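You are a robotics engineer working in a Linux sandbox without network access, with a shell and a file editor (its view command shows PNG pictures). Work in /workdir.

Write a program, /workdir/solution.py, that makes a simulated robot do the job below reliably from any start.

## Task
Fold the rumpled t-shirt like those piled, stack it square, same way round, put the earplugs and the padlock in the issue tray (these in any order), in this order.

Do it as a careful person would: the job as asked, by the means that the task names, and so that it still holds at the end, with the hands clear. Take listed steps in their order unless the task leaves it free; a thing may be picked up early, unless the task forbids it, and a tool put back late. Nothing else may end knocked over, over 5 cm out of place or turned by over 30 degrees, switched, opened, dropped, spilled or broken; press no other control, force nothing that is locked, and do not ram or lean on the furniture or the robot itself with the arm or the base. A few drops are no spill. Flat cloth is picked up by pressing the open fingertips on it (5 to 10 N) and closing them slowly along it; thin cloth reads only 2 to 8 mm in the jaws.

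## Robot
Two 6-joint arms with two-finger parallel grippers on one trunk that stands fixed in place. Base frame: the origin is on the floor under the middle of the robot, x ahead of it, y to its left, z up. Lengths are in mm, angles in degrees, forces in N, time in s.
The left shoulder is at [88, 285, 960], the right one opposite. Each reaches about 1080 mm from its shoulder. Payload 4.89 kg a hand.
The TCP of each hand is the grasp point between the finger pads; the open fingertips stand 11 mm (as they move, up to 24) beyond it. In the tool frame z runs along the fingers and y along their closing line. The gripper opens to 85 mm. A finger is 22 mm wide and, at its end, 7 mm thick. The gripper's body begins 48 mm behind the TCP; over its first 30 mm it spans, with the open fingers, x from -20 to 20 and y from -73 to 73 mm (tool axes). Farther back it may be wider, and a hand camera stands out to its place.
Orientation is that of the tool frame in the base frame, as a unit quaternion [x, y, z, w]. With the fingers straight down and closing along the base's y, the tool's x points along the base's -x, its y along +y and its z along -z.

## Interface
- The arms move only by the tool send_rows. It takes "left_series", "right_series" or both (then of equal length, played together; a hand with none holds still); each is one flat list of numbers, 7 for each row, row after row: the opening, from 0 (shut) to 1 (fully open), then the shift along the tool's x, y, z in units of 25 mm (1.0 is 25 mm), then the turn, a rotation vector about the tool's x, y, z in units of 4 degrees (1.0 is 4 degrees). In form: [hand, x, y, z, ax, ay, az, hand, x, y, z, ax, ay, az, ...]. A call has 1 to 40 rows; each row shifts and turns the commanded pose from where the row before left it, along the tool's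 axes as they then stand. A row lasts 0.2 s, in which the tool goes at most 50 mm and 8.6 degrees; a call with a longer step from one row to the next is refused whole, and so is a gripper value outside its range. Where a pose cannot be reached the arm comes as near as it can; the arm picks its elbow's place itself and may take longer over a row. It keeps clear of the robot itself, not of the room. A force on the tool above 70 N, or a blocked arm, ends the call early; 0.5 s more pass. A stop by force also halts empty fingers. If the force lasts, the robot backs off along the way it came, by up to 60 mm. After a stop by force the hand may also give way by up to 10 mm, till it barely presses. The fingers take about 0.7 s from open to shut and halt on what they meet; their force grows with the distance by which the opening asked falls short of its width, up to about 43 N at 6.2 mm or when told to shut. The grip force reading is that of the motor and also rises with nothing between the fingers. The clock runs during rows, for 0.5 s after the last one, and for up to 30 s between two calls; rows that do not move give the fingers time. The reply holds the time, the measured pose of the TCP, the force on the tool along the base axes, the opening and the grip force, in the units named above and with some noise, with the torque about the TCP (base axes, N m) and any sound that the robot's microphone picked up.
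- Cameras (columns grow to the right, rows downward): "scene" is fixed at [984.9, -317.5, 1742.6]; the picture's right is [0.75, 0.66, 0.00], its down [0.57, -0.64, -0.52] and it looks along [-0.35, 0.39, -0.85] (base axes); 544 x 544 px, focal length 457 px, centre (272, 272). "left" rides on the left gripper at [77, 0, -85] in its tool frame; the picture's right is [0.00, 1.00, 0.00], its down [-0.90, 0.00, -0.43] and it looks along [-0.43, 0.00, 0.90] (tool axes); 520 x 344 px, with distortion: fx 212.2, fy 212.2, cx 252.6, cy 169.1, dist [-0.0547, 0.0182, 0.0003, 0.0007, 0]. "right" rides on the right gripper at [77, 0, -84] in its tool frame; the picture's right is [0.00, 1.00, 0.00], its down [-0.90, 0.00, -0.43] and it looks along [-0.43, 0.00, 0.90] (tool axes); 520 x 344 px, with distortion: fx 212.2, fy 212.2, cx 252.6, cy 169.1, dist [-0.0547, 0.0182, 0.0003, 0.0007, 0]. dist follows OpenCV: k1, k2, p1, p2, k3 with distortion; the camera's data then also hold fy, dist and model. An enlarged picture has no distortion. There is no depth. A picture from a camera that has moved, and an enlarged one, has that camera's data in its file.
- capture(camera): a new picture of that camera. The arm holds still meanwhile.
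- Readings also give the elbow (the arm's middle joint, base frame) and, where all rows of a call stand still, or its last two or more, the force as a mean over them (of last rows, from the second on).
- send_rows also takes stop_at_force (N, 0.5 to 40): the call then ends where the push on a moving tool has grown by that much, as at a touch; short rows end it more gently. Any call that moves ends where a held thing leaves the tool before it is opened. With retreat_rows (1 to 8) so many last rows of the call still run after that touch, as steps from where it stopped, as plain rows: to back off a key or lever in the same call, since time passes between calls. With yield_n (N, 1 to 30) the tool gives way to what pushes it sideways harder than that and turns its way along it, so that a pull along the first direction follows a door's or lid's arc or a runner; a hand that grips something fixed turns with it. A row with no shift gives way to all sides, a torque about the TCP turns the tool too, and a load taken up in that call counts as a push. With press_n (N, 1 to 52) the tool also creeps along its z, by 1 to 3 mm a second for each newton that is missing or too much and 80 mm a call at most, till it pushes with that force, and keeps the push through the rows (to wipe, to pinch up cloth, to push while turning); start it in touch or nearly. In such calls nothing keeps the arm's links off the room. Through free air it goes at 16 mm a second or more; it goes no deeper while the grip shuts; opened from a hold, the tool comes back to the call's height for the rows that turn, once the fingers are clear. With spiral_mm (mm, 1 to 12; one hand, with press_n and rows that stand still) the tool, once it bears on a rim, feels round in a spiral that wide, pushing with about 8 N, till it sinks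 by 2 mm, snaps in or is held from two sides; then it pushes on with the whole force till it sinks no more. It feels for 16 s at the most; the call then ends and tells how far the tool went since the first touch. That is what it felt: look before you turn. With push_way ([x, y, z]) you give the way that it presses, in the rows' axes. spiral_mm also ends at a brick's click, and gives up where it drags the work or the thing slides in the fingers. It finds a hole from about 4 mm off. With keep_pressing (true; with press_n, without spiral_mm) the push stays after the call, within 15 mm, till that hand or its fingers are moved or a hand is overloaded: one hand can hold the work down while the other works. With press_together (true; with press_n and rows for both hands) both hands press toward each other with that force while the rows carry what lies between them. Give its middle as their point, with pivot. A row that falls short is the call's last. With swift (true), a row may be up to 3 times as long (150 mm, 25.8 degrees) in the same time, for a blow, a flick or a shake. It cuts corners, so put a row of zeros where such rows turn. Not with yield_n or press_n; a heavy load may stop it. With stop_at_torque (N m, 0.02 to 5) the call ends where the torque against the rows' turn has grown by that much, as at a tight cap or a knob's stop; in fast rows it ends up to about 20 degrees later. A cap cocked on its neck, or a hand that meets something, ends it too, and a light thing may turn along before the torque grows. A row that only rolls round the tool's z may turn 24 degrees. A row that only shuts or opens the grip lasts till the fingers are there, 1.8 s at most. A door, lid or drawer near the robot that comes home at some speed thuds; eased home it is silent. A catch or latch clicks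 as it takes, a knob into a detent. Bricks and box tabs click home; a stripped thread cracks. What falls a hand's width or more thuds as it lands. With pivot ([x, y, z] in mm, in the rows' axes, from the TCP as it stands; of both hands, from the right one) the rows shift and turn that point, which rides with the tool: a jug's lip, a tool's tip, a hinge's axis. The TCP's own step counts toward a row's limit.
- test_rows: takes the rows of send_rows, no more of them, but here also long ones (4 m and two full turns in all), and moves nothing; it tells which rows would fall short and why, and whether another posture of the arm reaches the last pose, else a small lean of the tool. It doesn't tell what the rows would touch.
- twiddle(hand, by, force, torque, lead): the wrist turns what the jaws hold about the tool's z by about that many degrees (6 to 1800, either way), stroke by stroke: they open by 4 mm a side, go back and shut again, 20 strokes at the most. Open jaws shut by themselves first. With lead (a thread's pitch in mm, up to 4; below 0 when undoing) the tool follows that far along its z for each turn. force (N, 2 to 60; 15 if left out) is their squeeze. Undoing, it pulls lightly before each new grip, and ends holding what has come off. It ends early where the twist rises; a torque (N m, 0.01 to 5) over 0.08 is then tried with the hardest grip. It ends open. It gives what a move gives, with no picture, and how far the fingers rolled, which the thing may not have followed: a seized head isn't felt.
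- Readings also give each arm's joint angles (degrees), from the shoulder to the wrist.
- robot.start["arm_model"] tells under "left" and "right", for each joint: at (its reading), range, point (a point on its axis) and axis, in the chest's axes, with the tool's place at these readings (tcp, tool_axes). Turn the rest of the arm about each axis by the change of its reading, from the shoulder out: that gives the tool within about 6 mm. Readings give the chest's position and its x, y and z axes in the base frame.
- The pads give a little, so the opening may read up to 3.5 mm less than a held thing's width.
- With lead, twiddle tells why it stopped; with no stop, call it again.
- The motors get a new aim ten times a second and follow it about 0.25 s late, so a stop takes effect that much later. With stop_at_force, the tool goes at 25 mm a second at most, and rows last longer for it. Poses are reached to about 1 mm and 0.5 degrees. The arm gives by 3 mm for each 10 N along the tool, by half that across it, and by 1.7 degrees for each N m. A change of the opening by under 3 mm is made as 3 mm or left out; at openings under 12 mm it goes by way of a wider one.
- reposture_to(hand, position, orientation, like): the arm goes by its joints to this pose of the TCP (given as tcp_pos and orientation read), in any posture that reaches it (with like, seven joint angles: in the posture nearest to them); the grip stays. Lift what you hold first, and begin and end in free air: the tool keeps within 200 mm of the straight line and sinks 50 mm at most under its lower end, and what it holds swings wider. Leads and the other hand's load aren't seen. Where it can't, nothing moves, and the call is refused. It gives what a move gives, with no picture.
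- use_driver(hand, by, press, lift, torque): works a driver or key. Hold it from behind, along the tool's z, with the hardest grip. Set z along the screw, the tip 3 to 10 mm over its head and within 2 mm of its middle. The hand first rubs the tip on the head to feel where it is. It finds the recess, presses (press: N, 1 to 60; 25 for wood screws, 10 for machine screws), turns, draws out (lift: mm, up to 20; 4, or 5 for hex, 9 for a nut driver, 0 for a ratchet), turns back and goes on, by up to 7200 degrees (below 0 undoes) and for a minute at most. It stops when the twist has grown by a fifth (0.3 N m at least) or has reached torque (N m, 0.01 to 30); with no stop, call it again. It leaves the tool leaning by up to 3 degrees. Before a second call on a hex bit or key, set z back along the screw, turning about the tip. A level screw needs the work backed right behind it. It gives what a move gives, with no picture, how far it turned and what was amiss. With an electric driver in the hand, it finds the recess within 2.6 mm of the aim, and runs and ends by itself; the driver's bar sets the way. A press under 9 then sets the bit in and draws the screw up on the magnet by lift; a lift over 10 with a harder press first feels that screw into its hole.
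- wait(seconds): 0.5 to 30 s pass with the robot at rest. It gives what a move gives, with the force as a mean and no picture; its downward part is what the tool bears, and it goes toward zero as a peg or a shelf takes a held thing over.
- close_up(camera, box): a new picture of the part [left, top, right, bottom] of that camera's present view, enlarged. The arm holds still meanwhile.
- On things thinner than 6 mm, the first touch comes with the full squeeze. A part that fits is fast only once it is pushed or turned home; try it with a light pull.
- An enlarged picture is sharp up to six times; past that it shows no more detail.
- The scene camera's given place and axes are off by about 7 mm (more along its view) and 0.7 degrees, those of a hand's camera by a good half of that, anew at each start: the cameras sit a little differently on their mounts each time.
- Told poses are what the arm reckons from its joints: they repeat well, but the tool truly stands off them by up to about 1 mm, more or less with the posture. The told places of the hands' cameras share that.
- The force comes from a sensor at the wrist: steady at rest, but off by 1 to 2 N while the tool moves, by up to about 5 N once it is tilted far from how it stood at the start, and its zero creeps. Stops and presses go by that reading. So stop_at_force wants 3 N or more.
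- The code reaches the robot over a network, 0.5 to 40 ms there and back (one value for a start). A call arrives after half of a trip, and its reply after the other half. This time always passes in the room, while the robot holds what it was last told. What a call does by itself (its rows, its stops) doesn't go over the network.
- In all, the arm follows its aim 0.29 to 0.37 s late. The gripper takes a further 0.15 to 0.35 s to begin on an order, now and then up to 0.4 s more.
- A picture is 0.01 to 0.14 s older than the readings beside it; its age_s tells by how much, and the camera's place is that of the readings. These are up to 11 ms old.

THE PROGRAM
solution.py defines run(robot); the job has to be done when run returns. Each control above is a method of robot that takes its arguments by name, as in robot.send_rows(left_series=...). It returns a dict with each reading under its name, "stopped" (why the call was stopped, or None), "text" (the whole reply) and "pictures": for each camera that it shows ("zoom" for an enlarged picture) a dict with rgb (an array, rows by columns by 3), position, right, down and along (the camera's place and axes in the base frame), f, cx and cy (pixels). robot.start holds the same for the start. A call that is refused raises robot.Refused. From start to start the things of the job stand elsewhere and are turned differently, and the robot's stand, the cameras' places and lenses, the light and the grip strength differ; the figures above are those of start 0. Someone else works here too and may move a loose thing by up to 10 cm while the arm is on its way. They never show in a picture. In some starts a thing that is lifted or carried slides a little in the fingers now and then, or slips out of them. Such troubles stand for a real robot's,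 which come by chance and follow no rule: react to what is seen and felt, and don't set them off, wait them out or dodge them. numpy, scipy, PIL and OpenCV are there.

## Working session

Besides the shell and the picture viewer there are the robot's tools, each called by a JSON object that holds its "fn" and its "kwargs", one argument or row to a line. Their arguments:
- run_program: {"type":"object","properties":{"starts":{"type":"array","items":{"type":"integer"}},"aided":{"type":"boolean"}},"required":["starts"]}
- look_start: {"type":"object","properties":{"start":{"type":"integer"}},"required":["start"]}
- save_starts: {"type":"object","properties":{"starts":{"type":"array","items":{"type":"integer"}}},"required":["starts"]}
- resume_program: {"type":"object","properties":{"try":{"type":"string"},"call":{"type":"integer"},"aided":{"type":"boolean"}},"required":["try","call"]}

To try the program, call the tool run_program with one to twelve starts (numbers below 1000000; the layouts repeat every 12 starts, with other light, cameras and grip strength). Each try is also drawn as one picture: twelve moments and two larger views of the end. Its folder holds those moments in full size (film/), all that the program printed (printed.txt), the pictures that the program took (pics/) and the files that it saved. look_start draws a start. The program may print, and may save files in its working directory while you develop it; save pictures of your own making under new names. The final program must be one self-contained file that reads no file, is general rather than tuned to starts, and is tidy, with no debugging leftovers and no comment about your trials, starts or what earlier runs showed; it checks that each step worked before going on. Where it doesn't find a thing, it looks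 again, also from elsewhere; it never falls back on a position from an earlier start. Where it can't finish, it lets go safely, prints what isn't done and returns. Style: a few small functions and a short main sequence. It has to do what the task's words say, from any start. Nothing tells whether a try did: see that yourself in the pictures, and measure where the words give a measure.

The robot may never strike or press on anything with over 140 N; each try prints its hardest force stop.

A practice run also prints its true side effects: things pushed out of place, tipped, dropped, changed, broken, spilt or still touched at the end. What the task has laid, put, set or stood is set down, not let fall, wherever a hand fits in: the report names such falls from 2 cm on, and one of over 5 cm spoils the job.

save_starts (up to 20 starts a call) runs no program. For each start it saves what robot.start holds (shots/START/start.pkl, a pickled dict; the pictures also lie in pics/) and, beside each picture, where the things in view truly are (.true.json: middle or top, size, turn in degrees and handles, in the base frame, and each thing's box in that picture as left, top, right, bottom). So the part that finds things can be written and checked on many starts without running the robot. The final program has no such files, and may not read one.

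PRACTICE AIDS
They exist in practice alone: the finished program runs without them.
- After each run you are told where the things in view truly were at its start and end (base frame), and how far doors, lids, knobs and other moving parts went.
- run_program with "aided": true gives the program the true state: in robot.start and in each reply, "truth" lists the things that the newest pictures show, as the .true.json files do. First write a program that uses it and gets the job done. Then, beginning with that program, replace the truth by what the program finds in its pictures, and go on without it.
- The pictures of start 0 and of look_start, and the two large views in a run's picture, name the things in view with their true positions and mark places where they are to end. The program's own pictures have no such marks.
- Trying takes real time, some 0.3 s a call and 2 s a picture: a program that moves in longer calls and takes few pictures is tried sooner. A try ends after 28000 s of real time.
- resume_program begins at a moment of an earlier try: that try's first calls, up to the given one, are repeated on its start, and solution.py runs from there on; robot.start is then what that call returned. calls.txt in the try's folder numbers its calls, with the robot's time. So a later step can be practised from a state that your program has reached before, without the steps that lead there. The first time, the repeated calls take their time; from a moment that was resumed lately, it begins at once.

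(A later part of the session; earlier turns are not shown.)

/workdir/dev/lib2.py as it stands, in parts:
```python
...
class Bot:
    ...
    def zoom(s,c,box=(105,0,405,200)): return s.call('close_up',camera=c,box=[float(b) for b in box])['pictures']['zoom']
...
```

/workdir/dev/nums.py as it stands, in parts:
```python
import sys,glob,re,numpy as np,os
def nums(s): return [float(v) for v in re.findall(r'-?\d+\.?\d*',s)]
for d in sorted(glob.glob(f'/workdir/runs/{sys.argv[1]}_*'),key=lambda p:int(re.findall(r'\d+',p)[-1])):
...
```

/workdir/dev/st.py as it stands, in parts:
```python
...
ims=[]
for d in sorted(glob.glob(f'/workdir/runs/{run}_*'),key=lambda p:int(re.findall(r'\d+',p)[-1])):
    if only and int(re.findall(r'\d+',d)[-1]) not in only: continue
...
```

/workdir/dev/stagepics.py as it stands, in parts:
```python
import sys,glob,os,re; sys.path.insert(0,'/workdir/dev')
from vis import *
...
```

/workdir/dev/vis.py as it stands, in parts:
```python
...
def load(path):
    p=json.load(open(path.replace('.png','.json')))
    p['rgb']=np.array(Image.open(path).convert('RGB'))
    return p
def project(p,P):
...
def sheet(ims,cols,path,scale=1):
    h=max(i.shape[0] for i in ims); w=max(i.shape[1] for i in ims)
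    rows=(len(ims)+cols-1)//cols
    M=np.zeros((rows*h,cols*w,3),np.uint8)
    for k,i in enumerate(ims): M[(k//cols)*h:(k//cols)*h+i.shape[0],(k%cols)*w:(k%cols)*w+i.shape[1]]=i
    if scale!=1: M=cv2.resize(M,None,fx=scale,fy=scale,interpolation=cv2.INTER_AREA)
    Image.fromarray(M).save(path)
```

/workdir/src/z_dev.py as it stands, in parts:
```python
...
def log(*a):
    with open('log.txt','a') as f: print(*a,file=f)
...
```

{"fn": "run_program", "kwargs": {
  "starts": [72,73,74,75,76,77,78,79,80,81,82,83],
  "aided": true
}}

```text
start 72: the program ran to its end; ended at 480 s after 290 calls; force stops 0; side effects: none; picture: runs/023_start72/film.png
truly, at the start (base frame, mm): rumpled orange t-shirt middle [859.0, 139.0, 759.0], its own corners (two of the hem, then the upper outer ends) [[758.0, 264.0, 743.0], [861.0, 79.0, 755.0], [821.0, 199.0, 741.0], [827.0, 369.0, 741.0]], the middle of its top edge [894.0, 227.0, 742.0], 26% lying open; earplugs middle [666.0, -253.0, 751.0], turned -71.0 degrees; issue tray top [812.0, 546.0, 744.0], turned -70.0 degrees; padlock middle [685.0, -85.0, 750.0], turned 17.0 degrees; folded orange t-shirt middle [934.0, -356.0, 769.0], turned -81.0 degrees; folded orange t-shirt middle [950.0, -352.0, 749.0], turned -84.0 degrees; issue tray middle [812.0, 546.0, 757.0], turned -70.0 degrees
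truly, at the end (base frame, mm): rumpled orange t-shirt middle [907.0, -366.0, 789.0], its own corners (two of the hem, then the upper outer ends) [[1014.0, -281.0, 788.0], [1044.0, -423.0, 787.0], [973.0, -304.0, 786.0], [981.0, -395.0, 788.0]], the middle of its top edge [1097.0, -332.0, 781.0], 32% lying open; earplugs middle [854.0, 561.0, 755.0], turned -71.0 degrees; issue tray top [807.0, 550.0, 744.0], turned -71.0 degrees; padlock middle [766.0, 548.0, 754.0], turned 20.0 degrees

start 73: the program ran to its end; ended at 473 s after 265 calls; force stops 0; side effects: none; picture: runs/023_start73/film.png
truly, at the start (base frame, mm): rumpled orange t-shirt middle [867.0, 0.0, 759.0], its own corners (two of the hem, then the upper outer ends) [[783.0, 136.0, 743.0], [863.0, -60.0, 755.0], [837.0, 64.0, 741.0], [865.0, 232.0, 741.0]], the middle of its top edge [913.0, 83.0, 742.0], 25% lying open; earplugs middle [752.0, -313.0, 751.0], turned -88.0 degrees; issue tray top [941.0, 336.0, 744.0], turned -92.0 degrees; padlock middle [712.0, -486.0, 750.0], turned -170.0 degrees
truly, at the end (base frame, mm): rumpled orange t-shirt middle [964.0, -507.0, 791.0], its own corners (two of the hem, then the upper outer ends) [[1103.0, -417.0, 784.0], [1082.0, -581.0, 785.0], [1050.0, -480.0, 784.0], [1011.0, -557.0, 788.0]], the middle of its top edge [1147.0, -527.0, 781.0], 28% lying open; earplugs middle [778.0, -416.0, 751.0], turned -93.0 degrees; issue tray top [942.0, 338.0, 744.0], turned -93.0 degrees; padlock middle [720.0, -529.0, 750.0], turned -180.0 degrees
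Not done: fill tray: the fingers met something at the earplugs

start 74: the program ran to its end; ended at 500 s after 289 calls; force stops 0; side effects: none; picture: runs/023_start74/film.png
truly, at the start (base frame, mm): rumpled orange t-shirt middle [821.0, 0.0, 759.0], its own corners (two of the hem, then the upper outer ends) [[756.0, 146.0, 743.0], [808.0, -59.0, 755.0], [800.0, 68.0, 741.0], [850.0, 230.0, 741.0]], the middle of its top edge [877.0, 75.0, 742.0], 26% lying open; earplugs middle [664.0, -359.0, 751.0], turned -95.0 degrees; issue tray top [810.0, 367.0, 744.0], turned -57.0 degrees; padlock middle [679.0, -541.0, 750.0], turned -178.0 degrees; issue tray middle [810.0, 367.0, 757.0], turned -57.0 degrees
truly, at the end (base frame, mm): rumpled orange t-shirt middle [898.0, -469.0, 789.0], its own corners (two of the hem, then the upper outer ends) [[1059.0, -381.0, 786.0], [994.0, -570.0, 788.0], [1008.0, -445.0, 784.0], [941.0, -532.0, 789.0]], the middle of its top edge [1090.0, -493.0, 781.0], 32% lying open; earplugs middle [842.0, 405.0, 755.0], turned -57.0 degrees; issue tray top [812.0, 374.0, 744.0], turned -57.0 degrees; padlock middle [773.0, 341.0, 754.0], turned -147.0 degrees

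start 75: the program ran to its end; ended at 524 s after 314 calls; force stops 0; side effects: none; picture: runs/023_start75/film.png
truly, at the start (base frame, mm): rumpled orange t-shirt middle [771.0, 103.0, 759.0], its own corners (two of the hem, then the upper outer ends) [[691.0, 241.0, 743.0], [764.0, 43.0, 755.0], [743.0, 168.0, 741.0], [776.0, 335.0, 741.0]], the middle of its top edge [819.0, 184.0, 742.0], 26% lying open; earplugs middle [630.0, -181.0, 751.0], turned -77.0 degrees; issue tray top [852.0, 445.0, 744.0], turned -107.0 degrees; padlock middle [636.0, -393.0, 750.0], turned -179.0 degrees; folded orange t-shirt middle [925.0, -392.0, 769.0], turned -86.0 degrees; issue tray middle [852.0, 445.0, 757.0], turned -107.0 degrees; folded orange t-shirt middle [941.0, -395.0, 749.0], turned -89.0 degrees
truly, at the end (base frame, mm): rumpled orange t-shirt middle [908.0, -389.0, 790.0], its own corners (two of the hem, then the upper outer ends) [[995.0, -265.0, 788.0], [1059.0, -419.0, 784.0], [998.0, -332.0, 784.0], [979.0, -419.0, 794.0]], the middle of its top edge [1079.0, -315.0, 781.0], 31% lying open; earplugs middle [894.0, 438.0, 755.0], turned -106.0 degrees; issue tray top [852.0, 452.0, 744.0], turned -106.0 degrees; padlock middle [805.0, 447.0, 754.0], turned 164.0 degrees

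start 76: the program ran to its end; ended at 466 s after 278 calls; force stops 0; side effects: none; picture: runs/023_start76/film.png
truly, at the start (base frame, mm): rumpled orange t-shirt middle [777.0, -17.0, 759.0], its own corners (two of the hem, then the upper outer ends) [[667.0, 100.0, 743.0], [784.0, -77.0, 755.0], [735.0, 40.0, 741.0], [729.0, 210.0, 741.0]], the middle of its top edge [805.0, 73.0, 742.0], 26% lying open; earplugs middle [643.0, -306.0, 751.0], turned -99.0 degrees; issue tray top [751.0, 359.0, 744.0], turned -60.0 degrees; padlock middle [640.0, -533.0, 750.0], turned -169.0 degrees; issue tray middle [751.0, 359.0, 757.0], turned -60.0 degrees
truly, at the end (base frame, mm): rumpled orange t-shirt middle [889.0, -490.0, 790.0], its own corners (two of the hem, then the upper outer ends) [[992.0, -358.0, 784.0], [1025.0, -521.0, 788.0], [965.0, -422.0, 787.0], [958.0, -526.0, 791.0]], the middle of its top edge [1068.0, -458.0, 781.0], 29% lying open; earplugs middle [787.0, 384.0, 755.0], turned -61.0 degrees; issue tray top [749.0, 362.0, 744.0], turned -61.0 degrees; padlock middle [718.0, 327.0, 754.0], turned -151.0 degrees

start 77: the program ran to its end; ended at 480 s after 292 calls; force stops 0; side effects: none; picture: runs/023_start77/film.png
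truly, at the start (base frame, mm): rumpled orange t-shirt middle [726.0, 194.0, 759.0], its own corners (two of the hem, then the upper outer ends) [[620.0, 313.0, 743.0], [732.0, 133.0, 755.0], [686.0, 252.0, 741.0], [685.0, 422.0, 741.0]], the middle of its top edge [757.0, 283.0, 742.0], 26% lying open; earplugs middle [621.0, -187.0, 751.0], turned -90.0 degrees; issue tray top [769.0, 557.0, 744.0], turned -72.0 degrees; padlock middle [619.0, -295.0, 750.0], turned -178.0 degrees; issue tray middle [769.0, 557.0, 757.0], turned -72.0 degrees; folded orange t-shirt middle [860.0, -294.0, 769.0], turned -92.0 degrees; folded orange t-shirt middle [877.0, -305.0, 749.0], turned -95.0 degrees
truly, at the end (base frame, mm): rumpled orange t-shirt middle [845.0, -287.0, 790.0], its own corners (two of the hem, then the upper outer ends) [[991.0, -186.0, 784.0], [953.0, -361.0, 785.0], [955.0, -286.0, 785.0], [917.0, -336.0, 787.0]], the middle of its top edge [1026.0, -304.0, 781.0], 31% lying open; earplugs middle [803.0, 575.0, 755.0], turned -72.0 degrees; issue tray top [759.0, 566.0, 744.0], turned -72.0 degrees; padlock middle [721.0, 531.0, 754.0], turned -162.0 degrees

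start 78: the program ran to its end; ended at 508 s after 303 calls; force stops 0; side effects: none; picture: runs/023_start78/film.png
truly, at the start (base frame, mm): rumpled orange t-shirt middle [846.0, 115.0, 759.0], its own corners (two of the hem, then the upper outer ends) [[754.0, 246.0, 743.0], [844.0, 54.0, 755.0], [812.0, 177.0, 741.0], [830.0, 346.0, 741.0]], the middle of its top edge [886.0, 200.0, 742.0], 26% lying open; earplugs middle [697.0, -318.0, 751.0], turned -79.0 degrees; issue tray top [881.0, 445.0, 744.0], turned -83.0 degrees; padlock middle [707.0, -433.0, 750.0], turned 176.0 degrees; issue tray middle [881.0, 445.0, 757.0], turned -83.0 degrees
truly, at the end (base frame, mm): rumpled orange t-shirt middle [946.0, -396.0, 790.0], its own corners (two of the hem, then the upper outer ends) [[1086.0, -286.0, 786.0], [1071.0, -475.0, 786.0], [1031.0, -346.0, 798.0], [994.0, -431.0, 791.0]], the middle of its top edge [1133.0, -420.0, 781.0], 31% lying open; earplugs middle [923.0, 472.0, 755.0], turned -83.0 degrees; issue tray top [882.0, 461.0, 744.0], turned -83.0 degrees; padlock middle [835.0, 443.0, 754.0], turned -173.0 degrees

start 79: the program ran to its end; ended at 455 s after 284 calls; force stops 0; side effects: none; picture: runs/023_start79/film.png
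truly, at the start (base frame, mm): rumpled orange t-shirt middle [792.0, 136.0, 759.0], its own corners (two of the hem, then the upper outer ends) [[678.0, 249.0, 743.0], [802.0, 76.0, 755.0], [748.0, 191.0, 741.0], [736.0, 361.0, 741.0]], the middle of its top edge [817.0, 227.0, 742.0], 25% lying open; earplugs middle [675.0, -257.0, 751.0], turned 127.0 degrees; issue tray top [770.0, 555.0, 744.0], turned -90.0 degrees; padlock middle [686.0, -355.0, 750.0], turned -174.0 degrees; issue tray middle [770.0, 555.0, 757.0], turned -90.0 degrees
truly, at the end (base frame, mm): rumpled orange t-shirt middle [873.0, -343.0, 787.0], its own corners (two of the hem, then the upper outer ends) [[974.0, -272.0, 786.0], [990.0, -404.0, 786.0], [944.0, -289.0, 784.0], [950.0, -391.0, 790.0]], the middle of its top edge [1076.0, -352.0, 781.0], 32% lying open; earplugs middle [823.0, 543.0, 755.0], turned 90.0 degrees; issue tray top [775.0, 551.0, 744.0], turned -90.0 degrees; padlock middle [733.0, 526.0, 754.0], turned -179.0 degrees

start 80: the program ran to its end; ended at 500 s after 295 calls; force stops 0; side effects: none; picture: runs/023_start80/film.png
truly, at the start (base frame, mm): rumpled orange t-shirt middle [728.0, 80.0, 759.0], its own corners (two of the hem, then the upper outer ends) [[628.0, 205.0, 743.0], [730.0, 20.0, 755.0], [690.0, 140.0, 741.0], [698.0, 311.0, 741.0]], the middle of its top edge [763.0, 168.0, 742.0], 25% lying open; earplugs middle [663.0, -265.0, 751.0], turned -82.0 degrees; issue tray top [820.0, 431.0, 744.0], turned -93.0 degrees; padlock middle [632.0, -387.0, 750.0], turned -178.0 degrees
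truly, at the end (base frame, mm): rumpled orange t-shirt middle [870.0, -366.0, 788.0], its own corners (two of the hem, then the upper outer ends) [[1001.0, -298.0, 788.0], [986.0, -452.0, 788.0], [957.0, -333.0, 784.0], [931.0, -422.0, 788.0]], the middle of its top edge [1059.0, -379.0, 781.0], 31% lying open; earplugs middle [872.0, 436.0, 755.0], turned -93.0 degrees; issue tray top [822.0, 435.0, 744.0], turned -93.0 degrees; padlock middle [778.0, 423.0, 754.0], turned 177.0 degrees

start 81: the program ran to its end; ended at 292 s after 159 calls; force stops 0; side effects: shirt pile was pushed out of place; picture: runs/023_start81/film.png
truly, at the start (base frame, mm): rumpled orange t-shirt middle [886.0, 98.0, 759.0], its own corners (two of the hem, then the upper outer ends) [[816.0, 242.0, 743.0], [876.0, 39.0, 755.0], [863.0, 165.0, 741.0], [908.0, 330.0, 741.0]], the middle of its top edge [940.0, 176.0, 742.0], 25% lying open; earplugs middle [723.0, -282.0, 751.0], turned -74.0 degrees; issue tray top [895.0, 442.0, 744.0], turned -113.0 degrees; padlock middle [725.0, -446.0, 750.0], turned -173.0 degrees; issue tray middle [895.0, 442.0, 757.0], turned -113.0 degrees
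truly, at the end (base frame, mm): rumpled orange t-shirt middle [856.0, 209.0, 755.0], its own corners (two of the hem, then the upper outer ends) [[776.0, 120.0, 741.0], [886.0, 142.0, 741.0], [821.0, 311.0, 746.0], [851.0, 310.0, 755.0]], the middle of its top edge [844.0, 364.0, 742.0], 29% lying open; earplugs middle [717.0, -416.0, 751.0], turned -91.0 degrees; issue tray top [892.0, 566.0, 744.0], turned -90.0 degrees; padlock middle [714.0, -528.0, 750.0], turned 180.0 degrees
Not done: park items: the earplugs cannot be seen

start 82: the program ran to its end; ended at 498 s after 301 calls; force stops 0; side effects: none; picture: runs/023_start82/film.png
truly, at the start (base frame, mm): rumpled orange t-shirt middle [855.0, 205.0, 759.0], its own corners (two of the hem, then the upper outer ends) [[749.0, 325.0, 743.0], [860.0, 144.0, 755.0], [815.0, 263.0, 741.0], [814.0, 433.0, 741.0]], the middle of its top edge [887.0, 294.0, 742.0], 26% lying open; earplugs middle [745.0, -109.0, 751.0], turned -113.0 degrees; issue tray top [832.0, 600.0, 744.0], turned -64.0 degrees; padlock middle [762.0, -294.0, 750.0], turned 169.0 degrees; issue tray middle [832.0, 600.0, 757.0], turned -64.0 degrees; folded orange t-shirt middle [1067.0, -276.0, 769.0], turned -87.0 degrees
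truly, at the end (base frame, mm): rumpled orange t-shirt middle [1034.0, -266.0, 789.0], its own corners (two of the hem, then the upper outer ends) [[1140.0, -179.0, 788.0], [1145.0, -316.0, 787.0], [1139.0, -224.0, 785.0], [1098.0, -309.0, 793.0]], the middle of its top edge [1223.0, -269.0, 781.0], 31% lying open; earplugs middle [865.0, 608.0, 755.0], turned -64.0 degrees; issue tray top [830.0, 591.0, 744.0], turned -65.0 degrees; padlock middle [796.0, 557.0, 754.0], turned -154.0 degrees

start 83: the program ran to its end; ended at 517 s after 308 calls; force stops 0; side effects: none; picture: runs/023_start83/film.png
truly, at the start (base frame, mm): rumpled orange t-shirt middle [774.0, -9.0, 759.0], its own corners (two of the hem, then the upper outer ends) [[655.0, 98.0, 743.0], [787.0, -68.0, 755.0], [727.0, 44.0, 741.0], [706.0, 213.0, 741.0]], the middle of its top edge [795.0, 84.0, 742.0], 26% lying open; earplugs middle [649.0, -249.0, 751.0], turned 115.0 degrees; issue tray top [721.0, 385.0, 744.0], turned -57.0 degrees; padlock middle [628.0, -511.0, 750.0], turned 164.0 degrees; issue tray middle [721.0, 385.0, 757.0], turned -57.0 degrees
truly, at the end (base frame, mm): rumpled orange t-shirt middle [896.0, -509.0, 789.0], its own corners (two of the hem, then the upper outer ends) [[1000.0, -388.0, 784.0], [1024.0, -545.0, 788.0], [979.0, -461.0, 785.0], [980.0, -538.0, 790.0]], the middle of its top edge [1079.0, -500.0, 781.0], 31% lying open; earplugs middle [738.0, 25.0, 755.0], turned 92.0 degrees; issue tray top [693.0, 18.0, 744.0], turned -90.0 degrees; padlock middle [649.0, 9.0, 754.0], turned -179.0 degrees; issue tray middle [693.0, 18.0, 757.0], turned -90.0 degrees
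Not done: fill tray: the tray does not go to its place
```

```bash
cd /workdir; python3 dev/nums.py 023; grep -H "CLOSE\|FAILED\|text:\|stopped" runs/023*/log.txt | cut -c10-210; python3 dev/st.py 023 fold2,packet,stacked 6 1.9 - 540,1060,-420,480
```

```text
72 len 560 | seam yaw 94.3 neck -236 H2 -9 line 650 | fold1 yaw 89.5 neck -143 H2 -93 | strip 667x288 top y 435 neck -5 z 763 | packet 375x280 neck -8 z 784 hem y 65,55
73 len 633 | seam yaw 91.4 neck -263 H2 -6 line 631 | fold1 yaw 89.3 neck -158 H2 -100 | strip 661x276 top y 440 neck -26 z 766 | packet 365x278 neck -24 z 787 hem y 96,70
74 len 556 | seam yaw 93.0 neck -224 H2 6 line 615 | fold1 yaw 88.5 neck -157 H2 -104 | strip 683x290 top y 464 neck -21 z 769 | packet 374x296 neck -17 z 788 hem y 123,145
75 len 563 | seam yaw 89.1 neck -258 H2 0 line 634 | fold1 yaw 89.1 neck -144 H2 -92 | strip 674x284 top y 433 neck -15 z 776 | packet 371x288 neck -19 z 797 hem y 48,34
76 len 585 | seam yaw 94.3 neck -254 H2 -7 line 641 | fold1 yaw 88.7 neck -137 H2 -93 | strip 669x288 top y 429 neck -2 z 763 | packet 366x286 neck 0 z 793 hem y 81,87
77 len 559 | seam yaw 92.4 neck -284 H2 -1 line 638 | fold1 yaw 91.8 neck -146 H2 -110 | strip 669x292 top y 458 neck -1 z 766 | packet 375x294 neck -4 z 793 hem y 139,141
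78 len 583 | seam yaw 91.6 neck -254 H2 9 line 634 | fold1 yaw 88.1 neck -134 H2 -102 | strip 669x290 top y 447 neck 11 z 763 | packet 370x296 neck 10 z 795 hem y 54,53
79 len 534 | seam yaw 93.5 neck -262 H2 -13 line 645 | fold1 yaw 89.5 neck -138 H2 -92 | strip 664x282 top y 435 neck -5 z 764 | packet 376x294 neck -7 z 783 hem y 116,85
80 len 565 | seam yaw 92.5 neck -259 H2 -8 line 640 | fold1 yaw 89.3 neck -141 H2 -101 | strip 666x286 top y 427 neck -12 z 763 | packet 367x292 neck -10 z 782 hem y 149,142
81 len 537 | seam yaw 91.9 neck -266 H2 -4 line 585 | fold1 yaw 91.6 neck -161 H2 -115 | strip 640x278 top y 461 neck -16 z 786
82 len 549 | seam yaw 91.7 neck -270 H2 4 line 622 | fold1 yaw 90.9 neck -137 H2 -109 | strip 655x290 top y 444 neck 5 z 771 | packet 359x294 neck 2 z 785 hem y 104,96
83 len 557 | seam yaw 94.2 neck -264 H2 -8 line 627 | fold1 yaw 91.3 neck -141 H2 -104 | strip 672x290 top y 443 neck 3 z 764 | packet 377x292 neck 7 z 791 hem y 156,144
start73/log.txt:  CLOSE 25 w2/hand [953.  66. 870.] [762.  74. 870.]
start73/log.txt:  CLOSE 7 w2/hand [953.  66. 748.] [762.  74. 802.]
start73/log.txt:  CLOSE 17 w2/hand [953.  65. 769.] [762.  74. 797.]
start73/log.txt:  CLOSE 29 w2/hand [954.  83. 769.] [762.  92. 768.]
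start73/log.txt:  CLOSE 28 w2/hand [955.  82. 770.] [764.  92. 769.]
start73/log.txt:  CLOSE 32 w2/hand [955.  86. 775.] [764.  96. 775.]
start73/log.txt:  CLOSE 29 body/w2 [756.  52. 870.] [964.  36. 870.]
start73/log.txt:  CLOSE 35 body/w2 [756.  52. 797.] [964.  36. 802.]
start73/log.txt:  CLOSE 15 body/w2 [757.  51. 773.] [964.  36. 748.]
start73/log.txt:  CLOSE 28 body/w2 [757.  51. 773.] [964.  37. 772.]
start73/log.txt:  CLOSE 26 body/w2 [759.  50. 772.] [966.  38. 772.]
start73/log.txt:  stopped: stopped in row 1 (right hand): the held thing left the tool; the commanded pose is now the measured one
start73/log.txt:#226 t=418.8 w=3540 FAILED move_item: stopped in row 1 (right hand): the held thing left the tool; the commanded pose is now the measured one
start73/log.txt:#239 t=435.6 w=3650 FAILED move_item: the fingers met something at the earplugs | l [691, 330, 1255] F[0, 0, 0] w84.8 g0.0 | r [777, -413, 790] F[-1, -1, 0] w63.2 g0.0
start73/log.txt:#250 t=448.9 w=3703 FAILED move_item: the fingers met something at the earplugs | l [690, 329, 1255] F[0, 0, 0] w84.8 g0.0 | r [776, -412, 790] F[-2, 0, 0] w63.2 g0.1
start73/log.txt:#264 t=471.0 w=3761 FAILED fill_tray: the fingers met something at the earplugs | l [689, 330, 1255] F[0, 1, 0] w84.8 g0.0 | r [690, -329, 1254] F[-1, 0, 0] w83.2 g0.1
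start74/log.txt:  CLOSE 29 w2/hand [1010.  219. 1000.] [754. 146. 900.]
start74/log.txt:  CLOSE 23 w2/hand [1010.  219. 1000.] [744. 144. 870.]
start74/log.txt:  CLOSE 23 w2/hand [1010.  219. 1000.] [745. 145. 866.]
start74/log.txt:  CLOSE 35 w2/hand [1005.  217. 1010.] [746. 131. 880.]
start75/log.txt:  stopped: stopped in row 13 (right hand): the held thing left the tool; the commanded pose is now the measured one
start75/log.txt:#278 t=475.1 w=3575 FAILED move_item: stopped in row 13 (right hand): the held thing left the tool; the commanded pose is now the measured one
start76/log.txt:  stopped: stopped in row 8 (right hand): the held thing left the tool; the commanded pose is now the measured one
start76/log.txt:#242 t=416.9 w=3575 FAILED move_item: stopped in row 8 (right hand): the held thing left the tool; the commanded pose is now the measured one
start78/log.txt:  stopped: stopped in row 3 (right hand): the held thing left the tool; the commanded pose is now the measured one
start78/log.txt:  stopped: stopped in row 1 (right hand): the held thing left the tool; the commanded pose is now the measured one
start80/log.txt:  stopped: stopped in row 3 (right hand): the held thing left the tool; the commanded pose is now the measured one
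start81/log.txt:  CLOSE 32 w2/hand [934.  94. 870.] [777.  86. 870.]
start81/log.txt:  CLOSE 14 w2/hand [934.  94. 748.] [777.  86. 802.]
start81/log.txt:  CLOSE 24 w2/hand [935.  93. 768.] [777.  86. 797.]
start81/log.txt:  CLOSE 35 w2/hand [934. 111. 768.] [775. 105. 770.]
start81/log.txt:#158 t=289.0 w=2873 FAILED park_items: the earplugs cannot be seen | l [689, 212, 1255] F[0, 0, 0] w85.2 g0.1 | r [692, -448, 1255] F[1, 0, 0] w85.2 g0.1
start82/log.txt:  stopped: stopped in row 3 (right hand): the held thing left the tool; the commanded pose is now the measured one
start82/log.txt:  CLOSE 16 w2/hand [925.  74. 748.] [760.  72. 802.]
start82/log.txt:  CLOSE 28 w2/hand [924.  76. 768.] [760.  72. 797.]
start82/log.txt:  CLOSE 23 body/w2 [735.  57. 773.] [951.  45. 748.]
start82/log.txt:  stopped: stopped in row 1 (right hand): the held thing left the tool; the commanded pose is now the measured one
start82/log.txt:#239 t=417.7 w=3439 FAILED move_item: the right hand holds nothing | l [690, 330, 1255] F[0, 0, 0] w85.0 g0.1 | r [710, -418, 768] F[0, -1, 0] w0.0 g29.9
start83/log.txt:#238 t=427.7 w=3614 FAILED move_item: the right hand holds nothing | l [690, 330, 1255] F[0, 1, -1] w85.2 g0.2 | r [605, -413, 767] F[1, 0, 0] w0.0 g19.0
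start83/log.txt:#307 t=514.3 w=3765 FAILED fill_tray: the tray does not go to its place | l [695, 109, 868] F[1, 1, -1] w30.0 g0.1 | r [690, -330, 1255] F[0, 0, 0] w85.2 g0.1
```

View /workdir/pics/t.png

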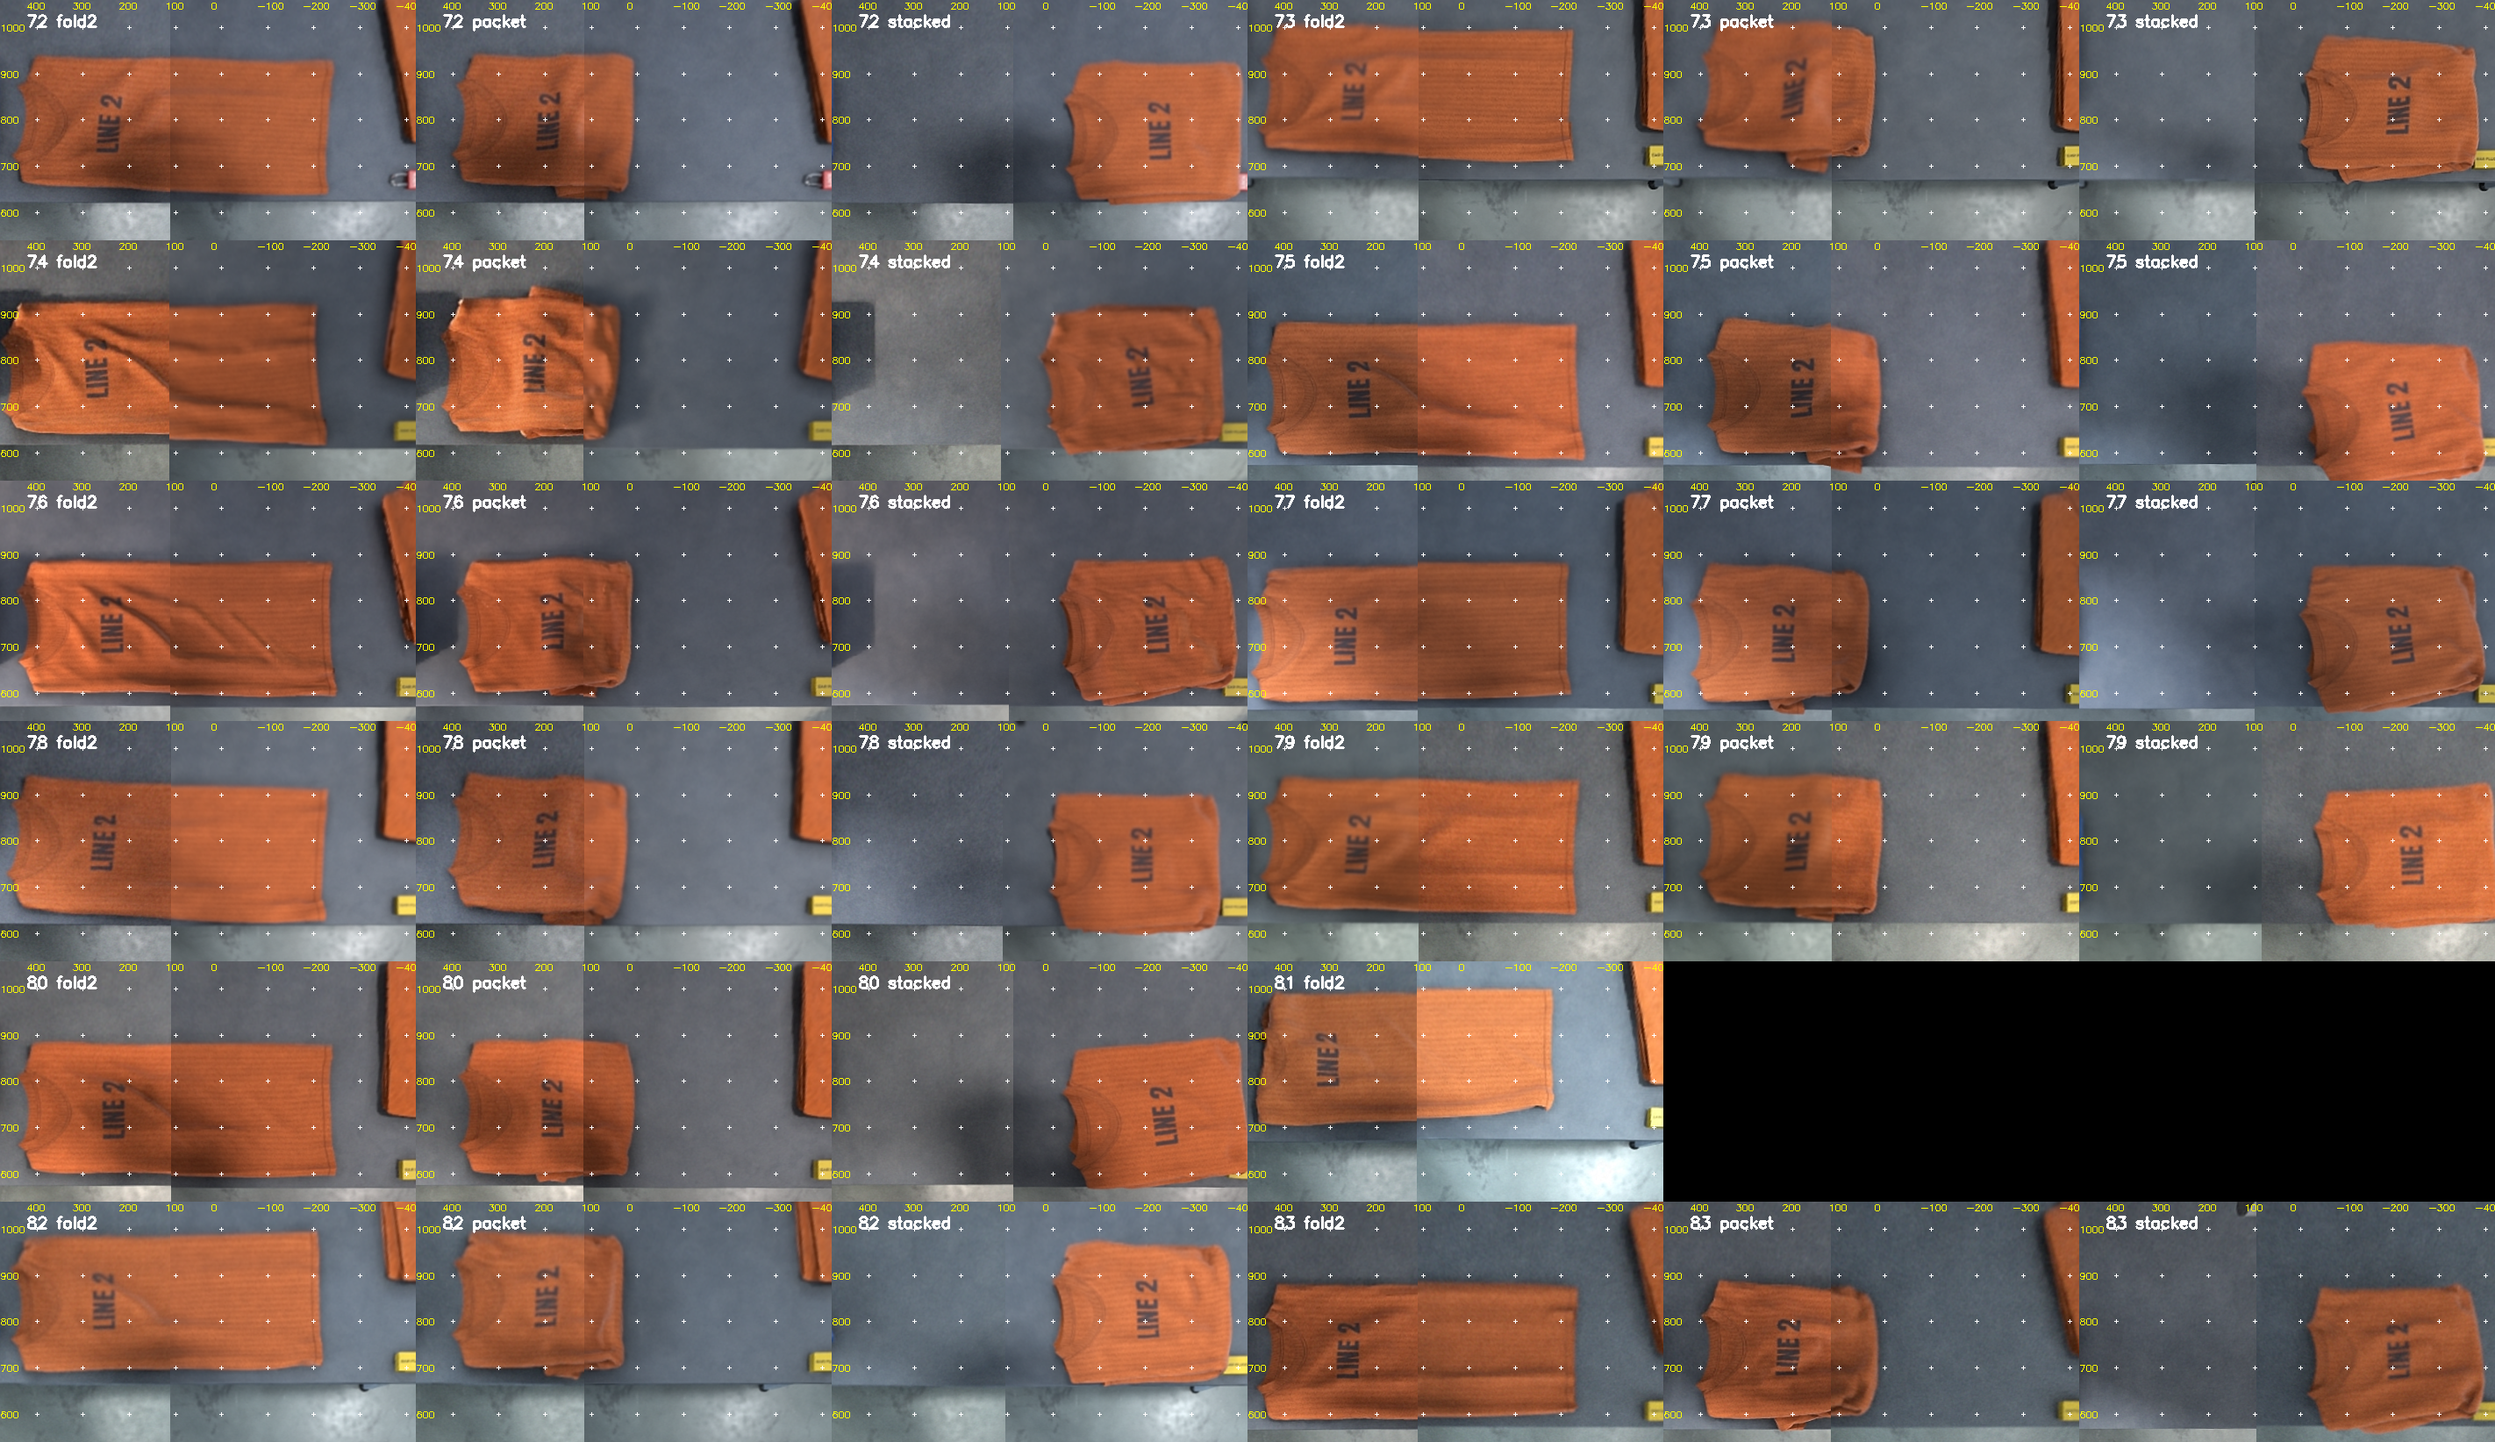

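```bash
cd /workdir; cat > dev/fin.py <<'E'
import sys,glob,os,re; sys.path.insert(0,'/workdir/dev')
from vis import *
# usage: fin.py run stage(stacked|home) cols [starts] [scale]: zoom laid onto the pile's top in the pile's frame, with the top slab's true outline
run,stage,cols=sys.argv[1],sys.argv[2],int(sys.argv[3]); only=[int(i) for i in sys.argv[4].split(',')] if len(sys.argv)>4 and sys.argv[4]!='-' else None
s=float(sys.argv[5]) if len(sys.argv)>5 else .9
nums=lambda t:[float(v) for v in re.findall(r'-?\d+\.?\d*',t)]
ims=[]
for d in sorted(glob.glob(f'/workdir/runs/{run}_*'),key=lambda p:int(re.findall(r'\d+',p)[-1])):
    if only and int(re.findall(r'\d+',d)[-1]) not in only: continue
    L=open(d+'/log.txt').read().split('\n'); g=lambda k:next((nums(l.split(k,1)[1]) for l in L if k in l),None)
    P,P0,S=g(stage+' pile ['),g(stage+' pile0 ['),g(stage+' own')
    zs=sorted(glob.glob(d+'/pics/*zoom.png'),key=lambda f:int(os.path.basename(f).split('_')[0]))
    if not P or len(zs)<2: continue
    p=load(zs[1 if stage=='stacked' else 2]); c=np.array(P[:2]); a=np.radians(P[3]+90); u=np.array([np.cos(a),np.sin(a)]); v=np.array([u[1],-u[0]])
    A,B=np.meshgrid(np.arange(240,-240,-s),np.arange(-200,200,s),indexing='ij')
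    W=c+A[...,None]*u+B[...,None]*v
    uv=np.nan_to_num(project(p,np.dstack([W,np.full_like(A,786)])),nan=-9).astype(np.float32)
    im=np.ascontiguousarray(cv2.remap(p['rgb'],uv[...,0]-.5,uv[...,1]-.5,cv2.INTER_CUBIC))
    px=lambda al,ac:(int((ac+200)/s),int((240-al)/s))
    cv2.rectangle(im,px(186,-143),px(-186,143),(255,255,255),1)
    loc=lambda q:((np.array(q[:2])-c)@u,(np.array(q[:2])-c)@v)
    pts=[loc(S[i:i+2]) for i in (0,3,6,9,12)]; cs=[loc(S[i:i+2]) for i in (17,20,23,26)]
    for q in pts: cv2.circle(im,px(*q),3,(0,255,0),1)
    for q in cs: cv2.circle(im,px(*q),3,(0,255,255),-1)
    cv2.putText(im,f'{os.path.basename(d)[9:]} top {S[16]:.0f}',(10,20),0,.6,(255,255,255),2); ims.append(im)
    print(os.path.basename(d)[9:],'top',S[16],'open',S[15],'neck',np.round(pts[4]),'corners',np.round(cs).astype(int).tolist(),'hem',np.round(pts[:2]).astype(int).tolist(),'low slab',np.round(loc(P0)),P0[3]-P[3])
sheet(ims,cols,'/workdir/pics/t.png',1)
E
python3 dev/fin.py 023 stacked 6 - 1.0
```

```text
72 top 810.0 open 0.32 neck [163.  -6.] corners [[143, 150], [143, -146], [-200, -127], [-188, 144]] hem [[86, -68], [95, 76]] low slab [17.  5.] -3.0
73 top 822.0 open 0.3 neck [169. -13.] corners [[159, -132], [-175, -139], [-183, 112], [131, 152]] hem [[113, -109], [108, 48]] low slab [13. 12.] -5.0
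74 top 813.0 open 0.32 neck [163. -27.] corners [[151, 134], [129, -165], [-190, -138], [-191, 133]] hem [[108, -125], [87, 70]] low slab [17.  5.] -4.0
75 top 818.0 open 0.31 neck [160. -44.] corners [[175, 126], [112, -170], [-201, -113], [-157, 150]] hem [[84, -107], [123, 54]] low slab [17. 10.] -3.0
76 top 820.0 open 0.3 neck [150.  -3.] corners [[132, 150], [132, -148], [-177, -135], [-168, 135]] hem [[95, -113], [97, 50]] low slab [16.  1.] -2.0
77 top 818.0 open 0.31 neck [159. -22.] corners [[145, 149], [135, -161], [-188, -122], [-172, 127]] hem [[106, -129], [94, 45]] low slab [18.  1.] -3.0
78 top 815.0 open 0.32 neck [166.   7.] corners [[156, 145], [138, -143], [-178, -138], [-176, 151]] hem [[107, -122], [108, 67]] low slab [17.  8.] -3.0
79 top 808.0 open 0.31 neck [167. -17.] corners [[152, 128], [140, -153], [-210, -140], [-186, 142]] hem [[60, -85], [86, 42]] low slab [18.  5.] -3.0
80 top 812.0 open 0.31 neck [155. -28.] corners [[146, 131], [136, -158], [-195, -140], [-189, 135]] hem [[85, -98], [92, 56]] low slab [17.  2.] -3.0
82 top 820.0 open 0.31 neck [154.  -7.] corners [[139, 148], [134, -153], [-201, -127], [-177, 137]] hem [[65, -93], [75, 43]] low slab [18.  9.] -3.0
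83 top 821.0 open 0.31 neck [158.  -4.] corners [[137, 145], [139, -155], [-183, -130], [-176, 130]] hem [[88, -120], [99, 35]] low slab [17.  3.] -3.0
```

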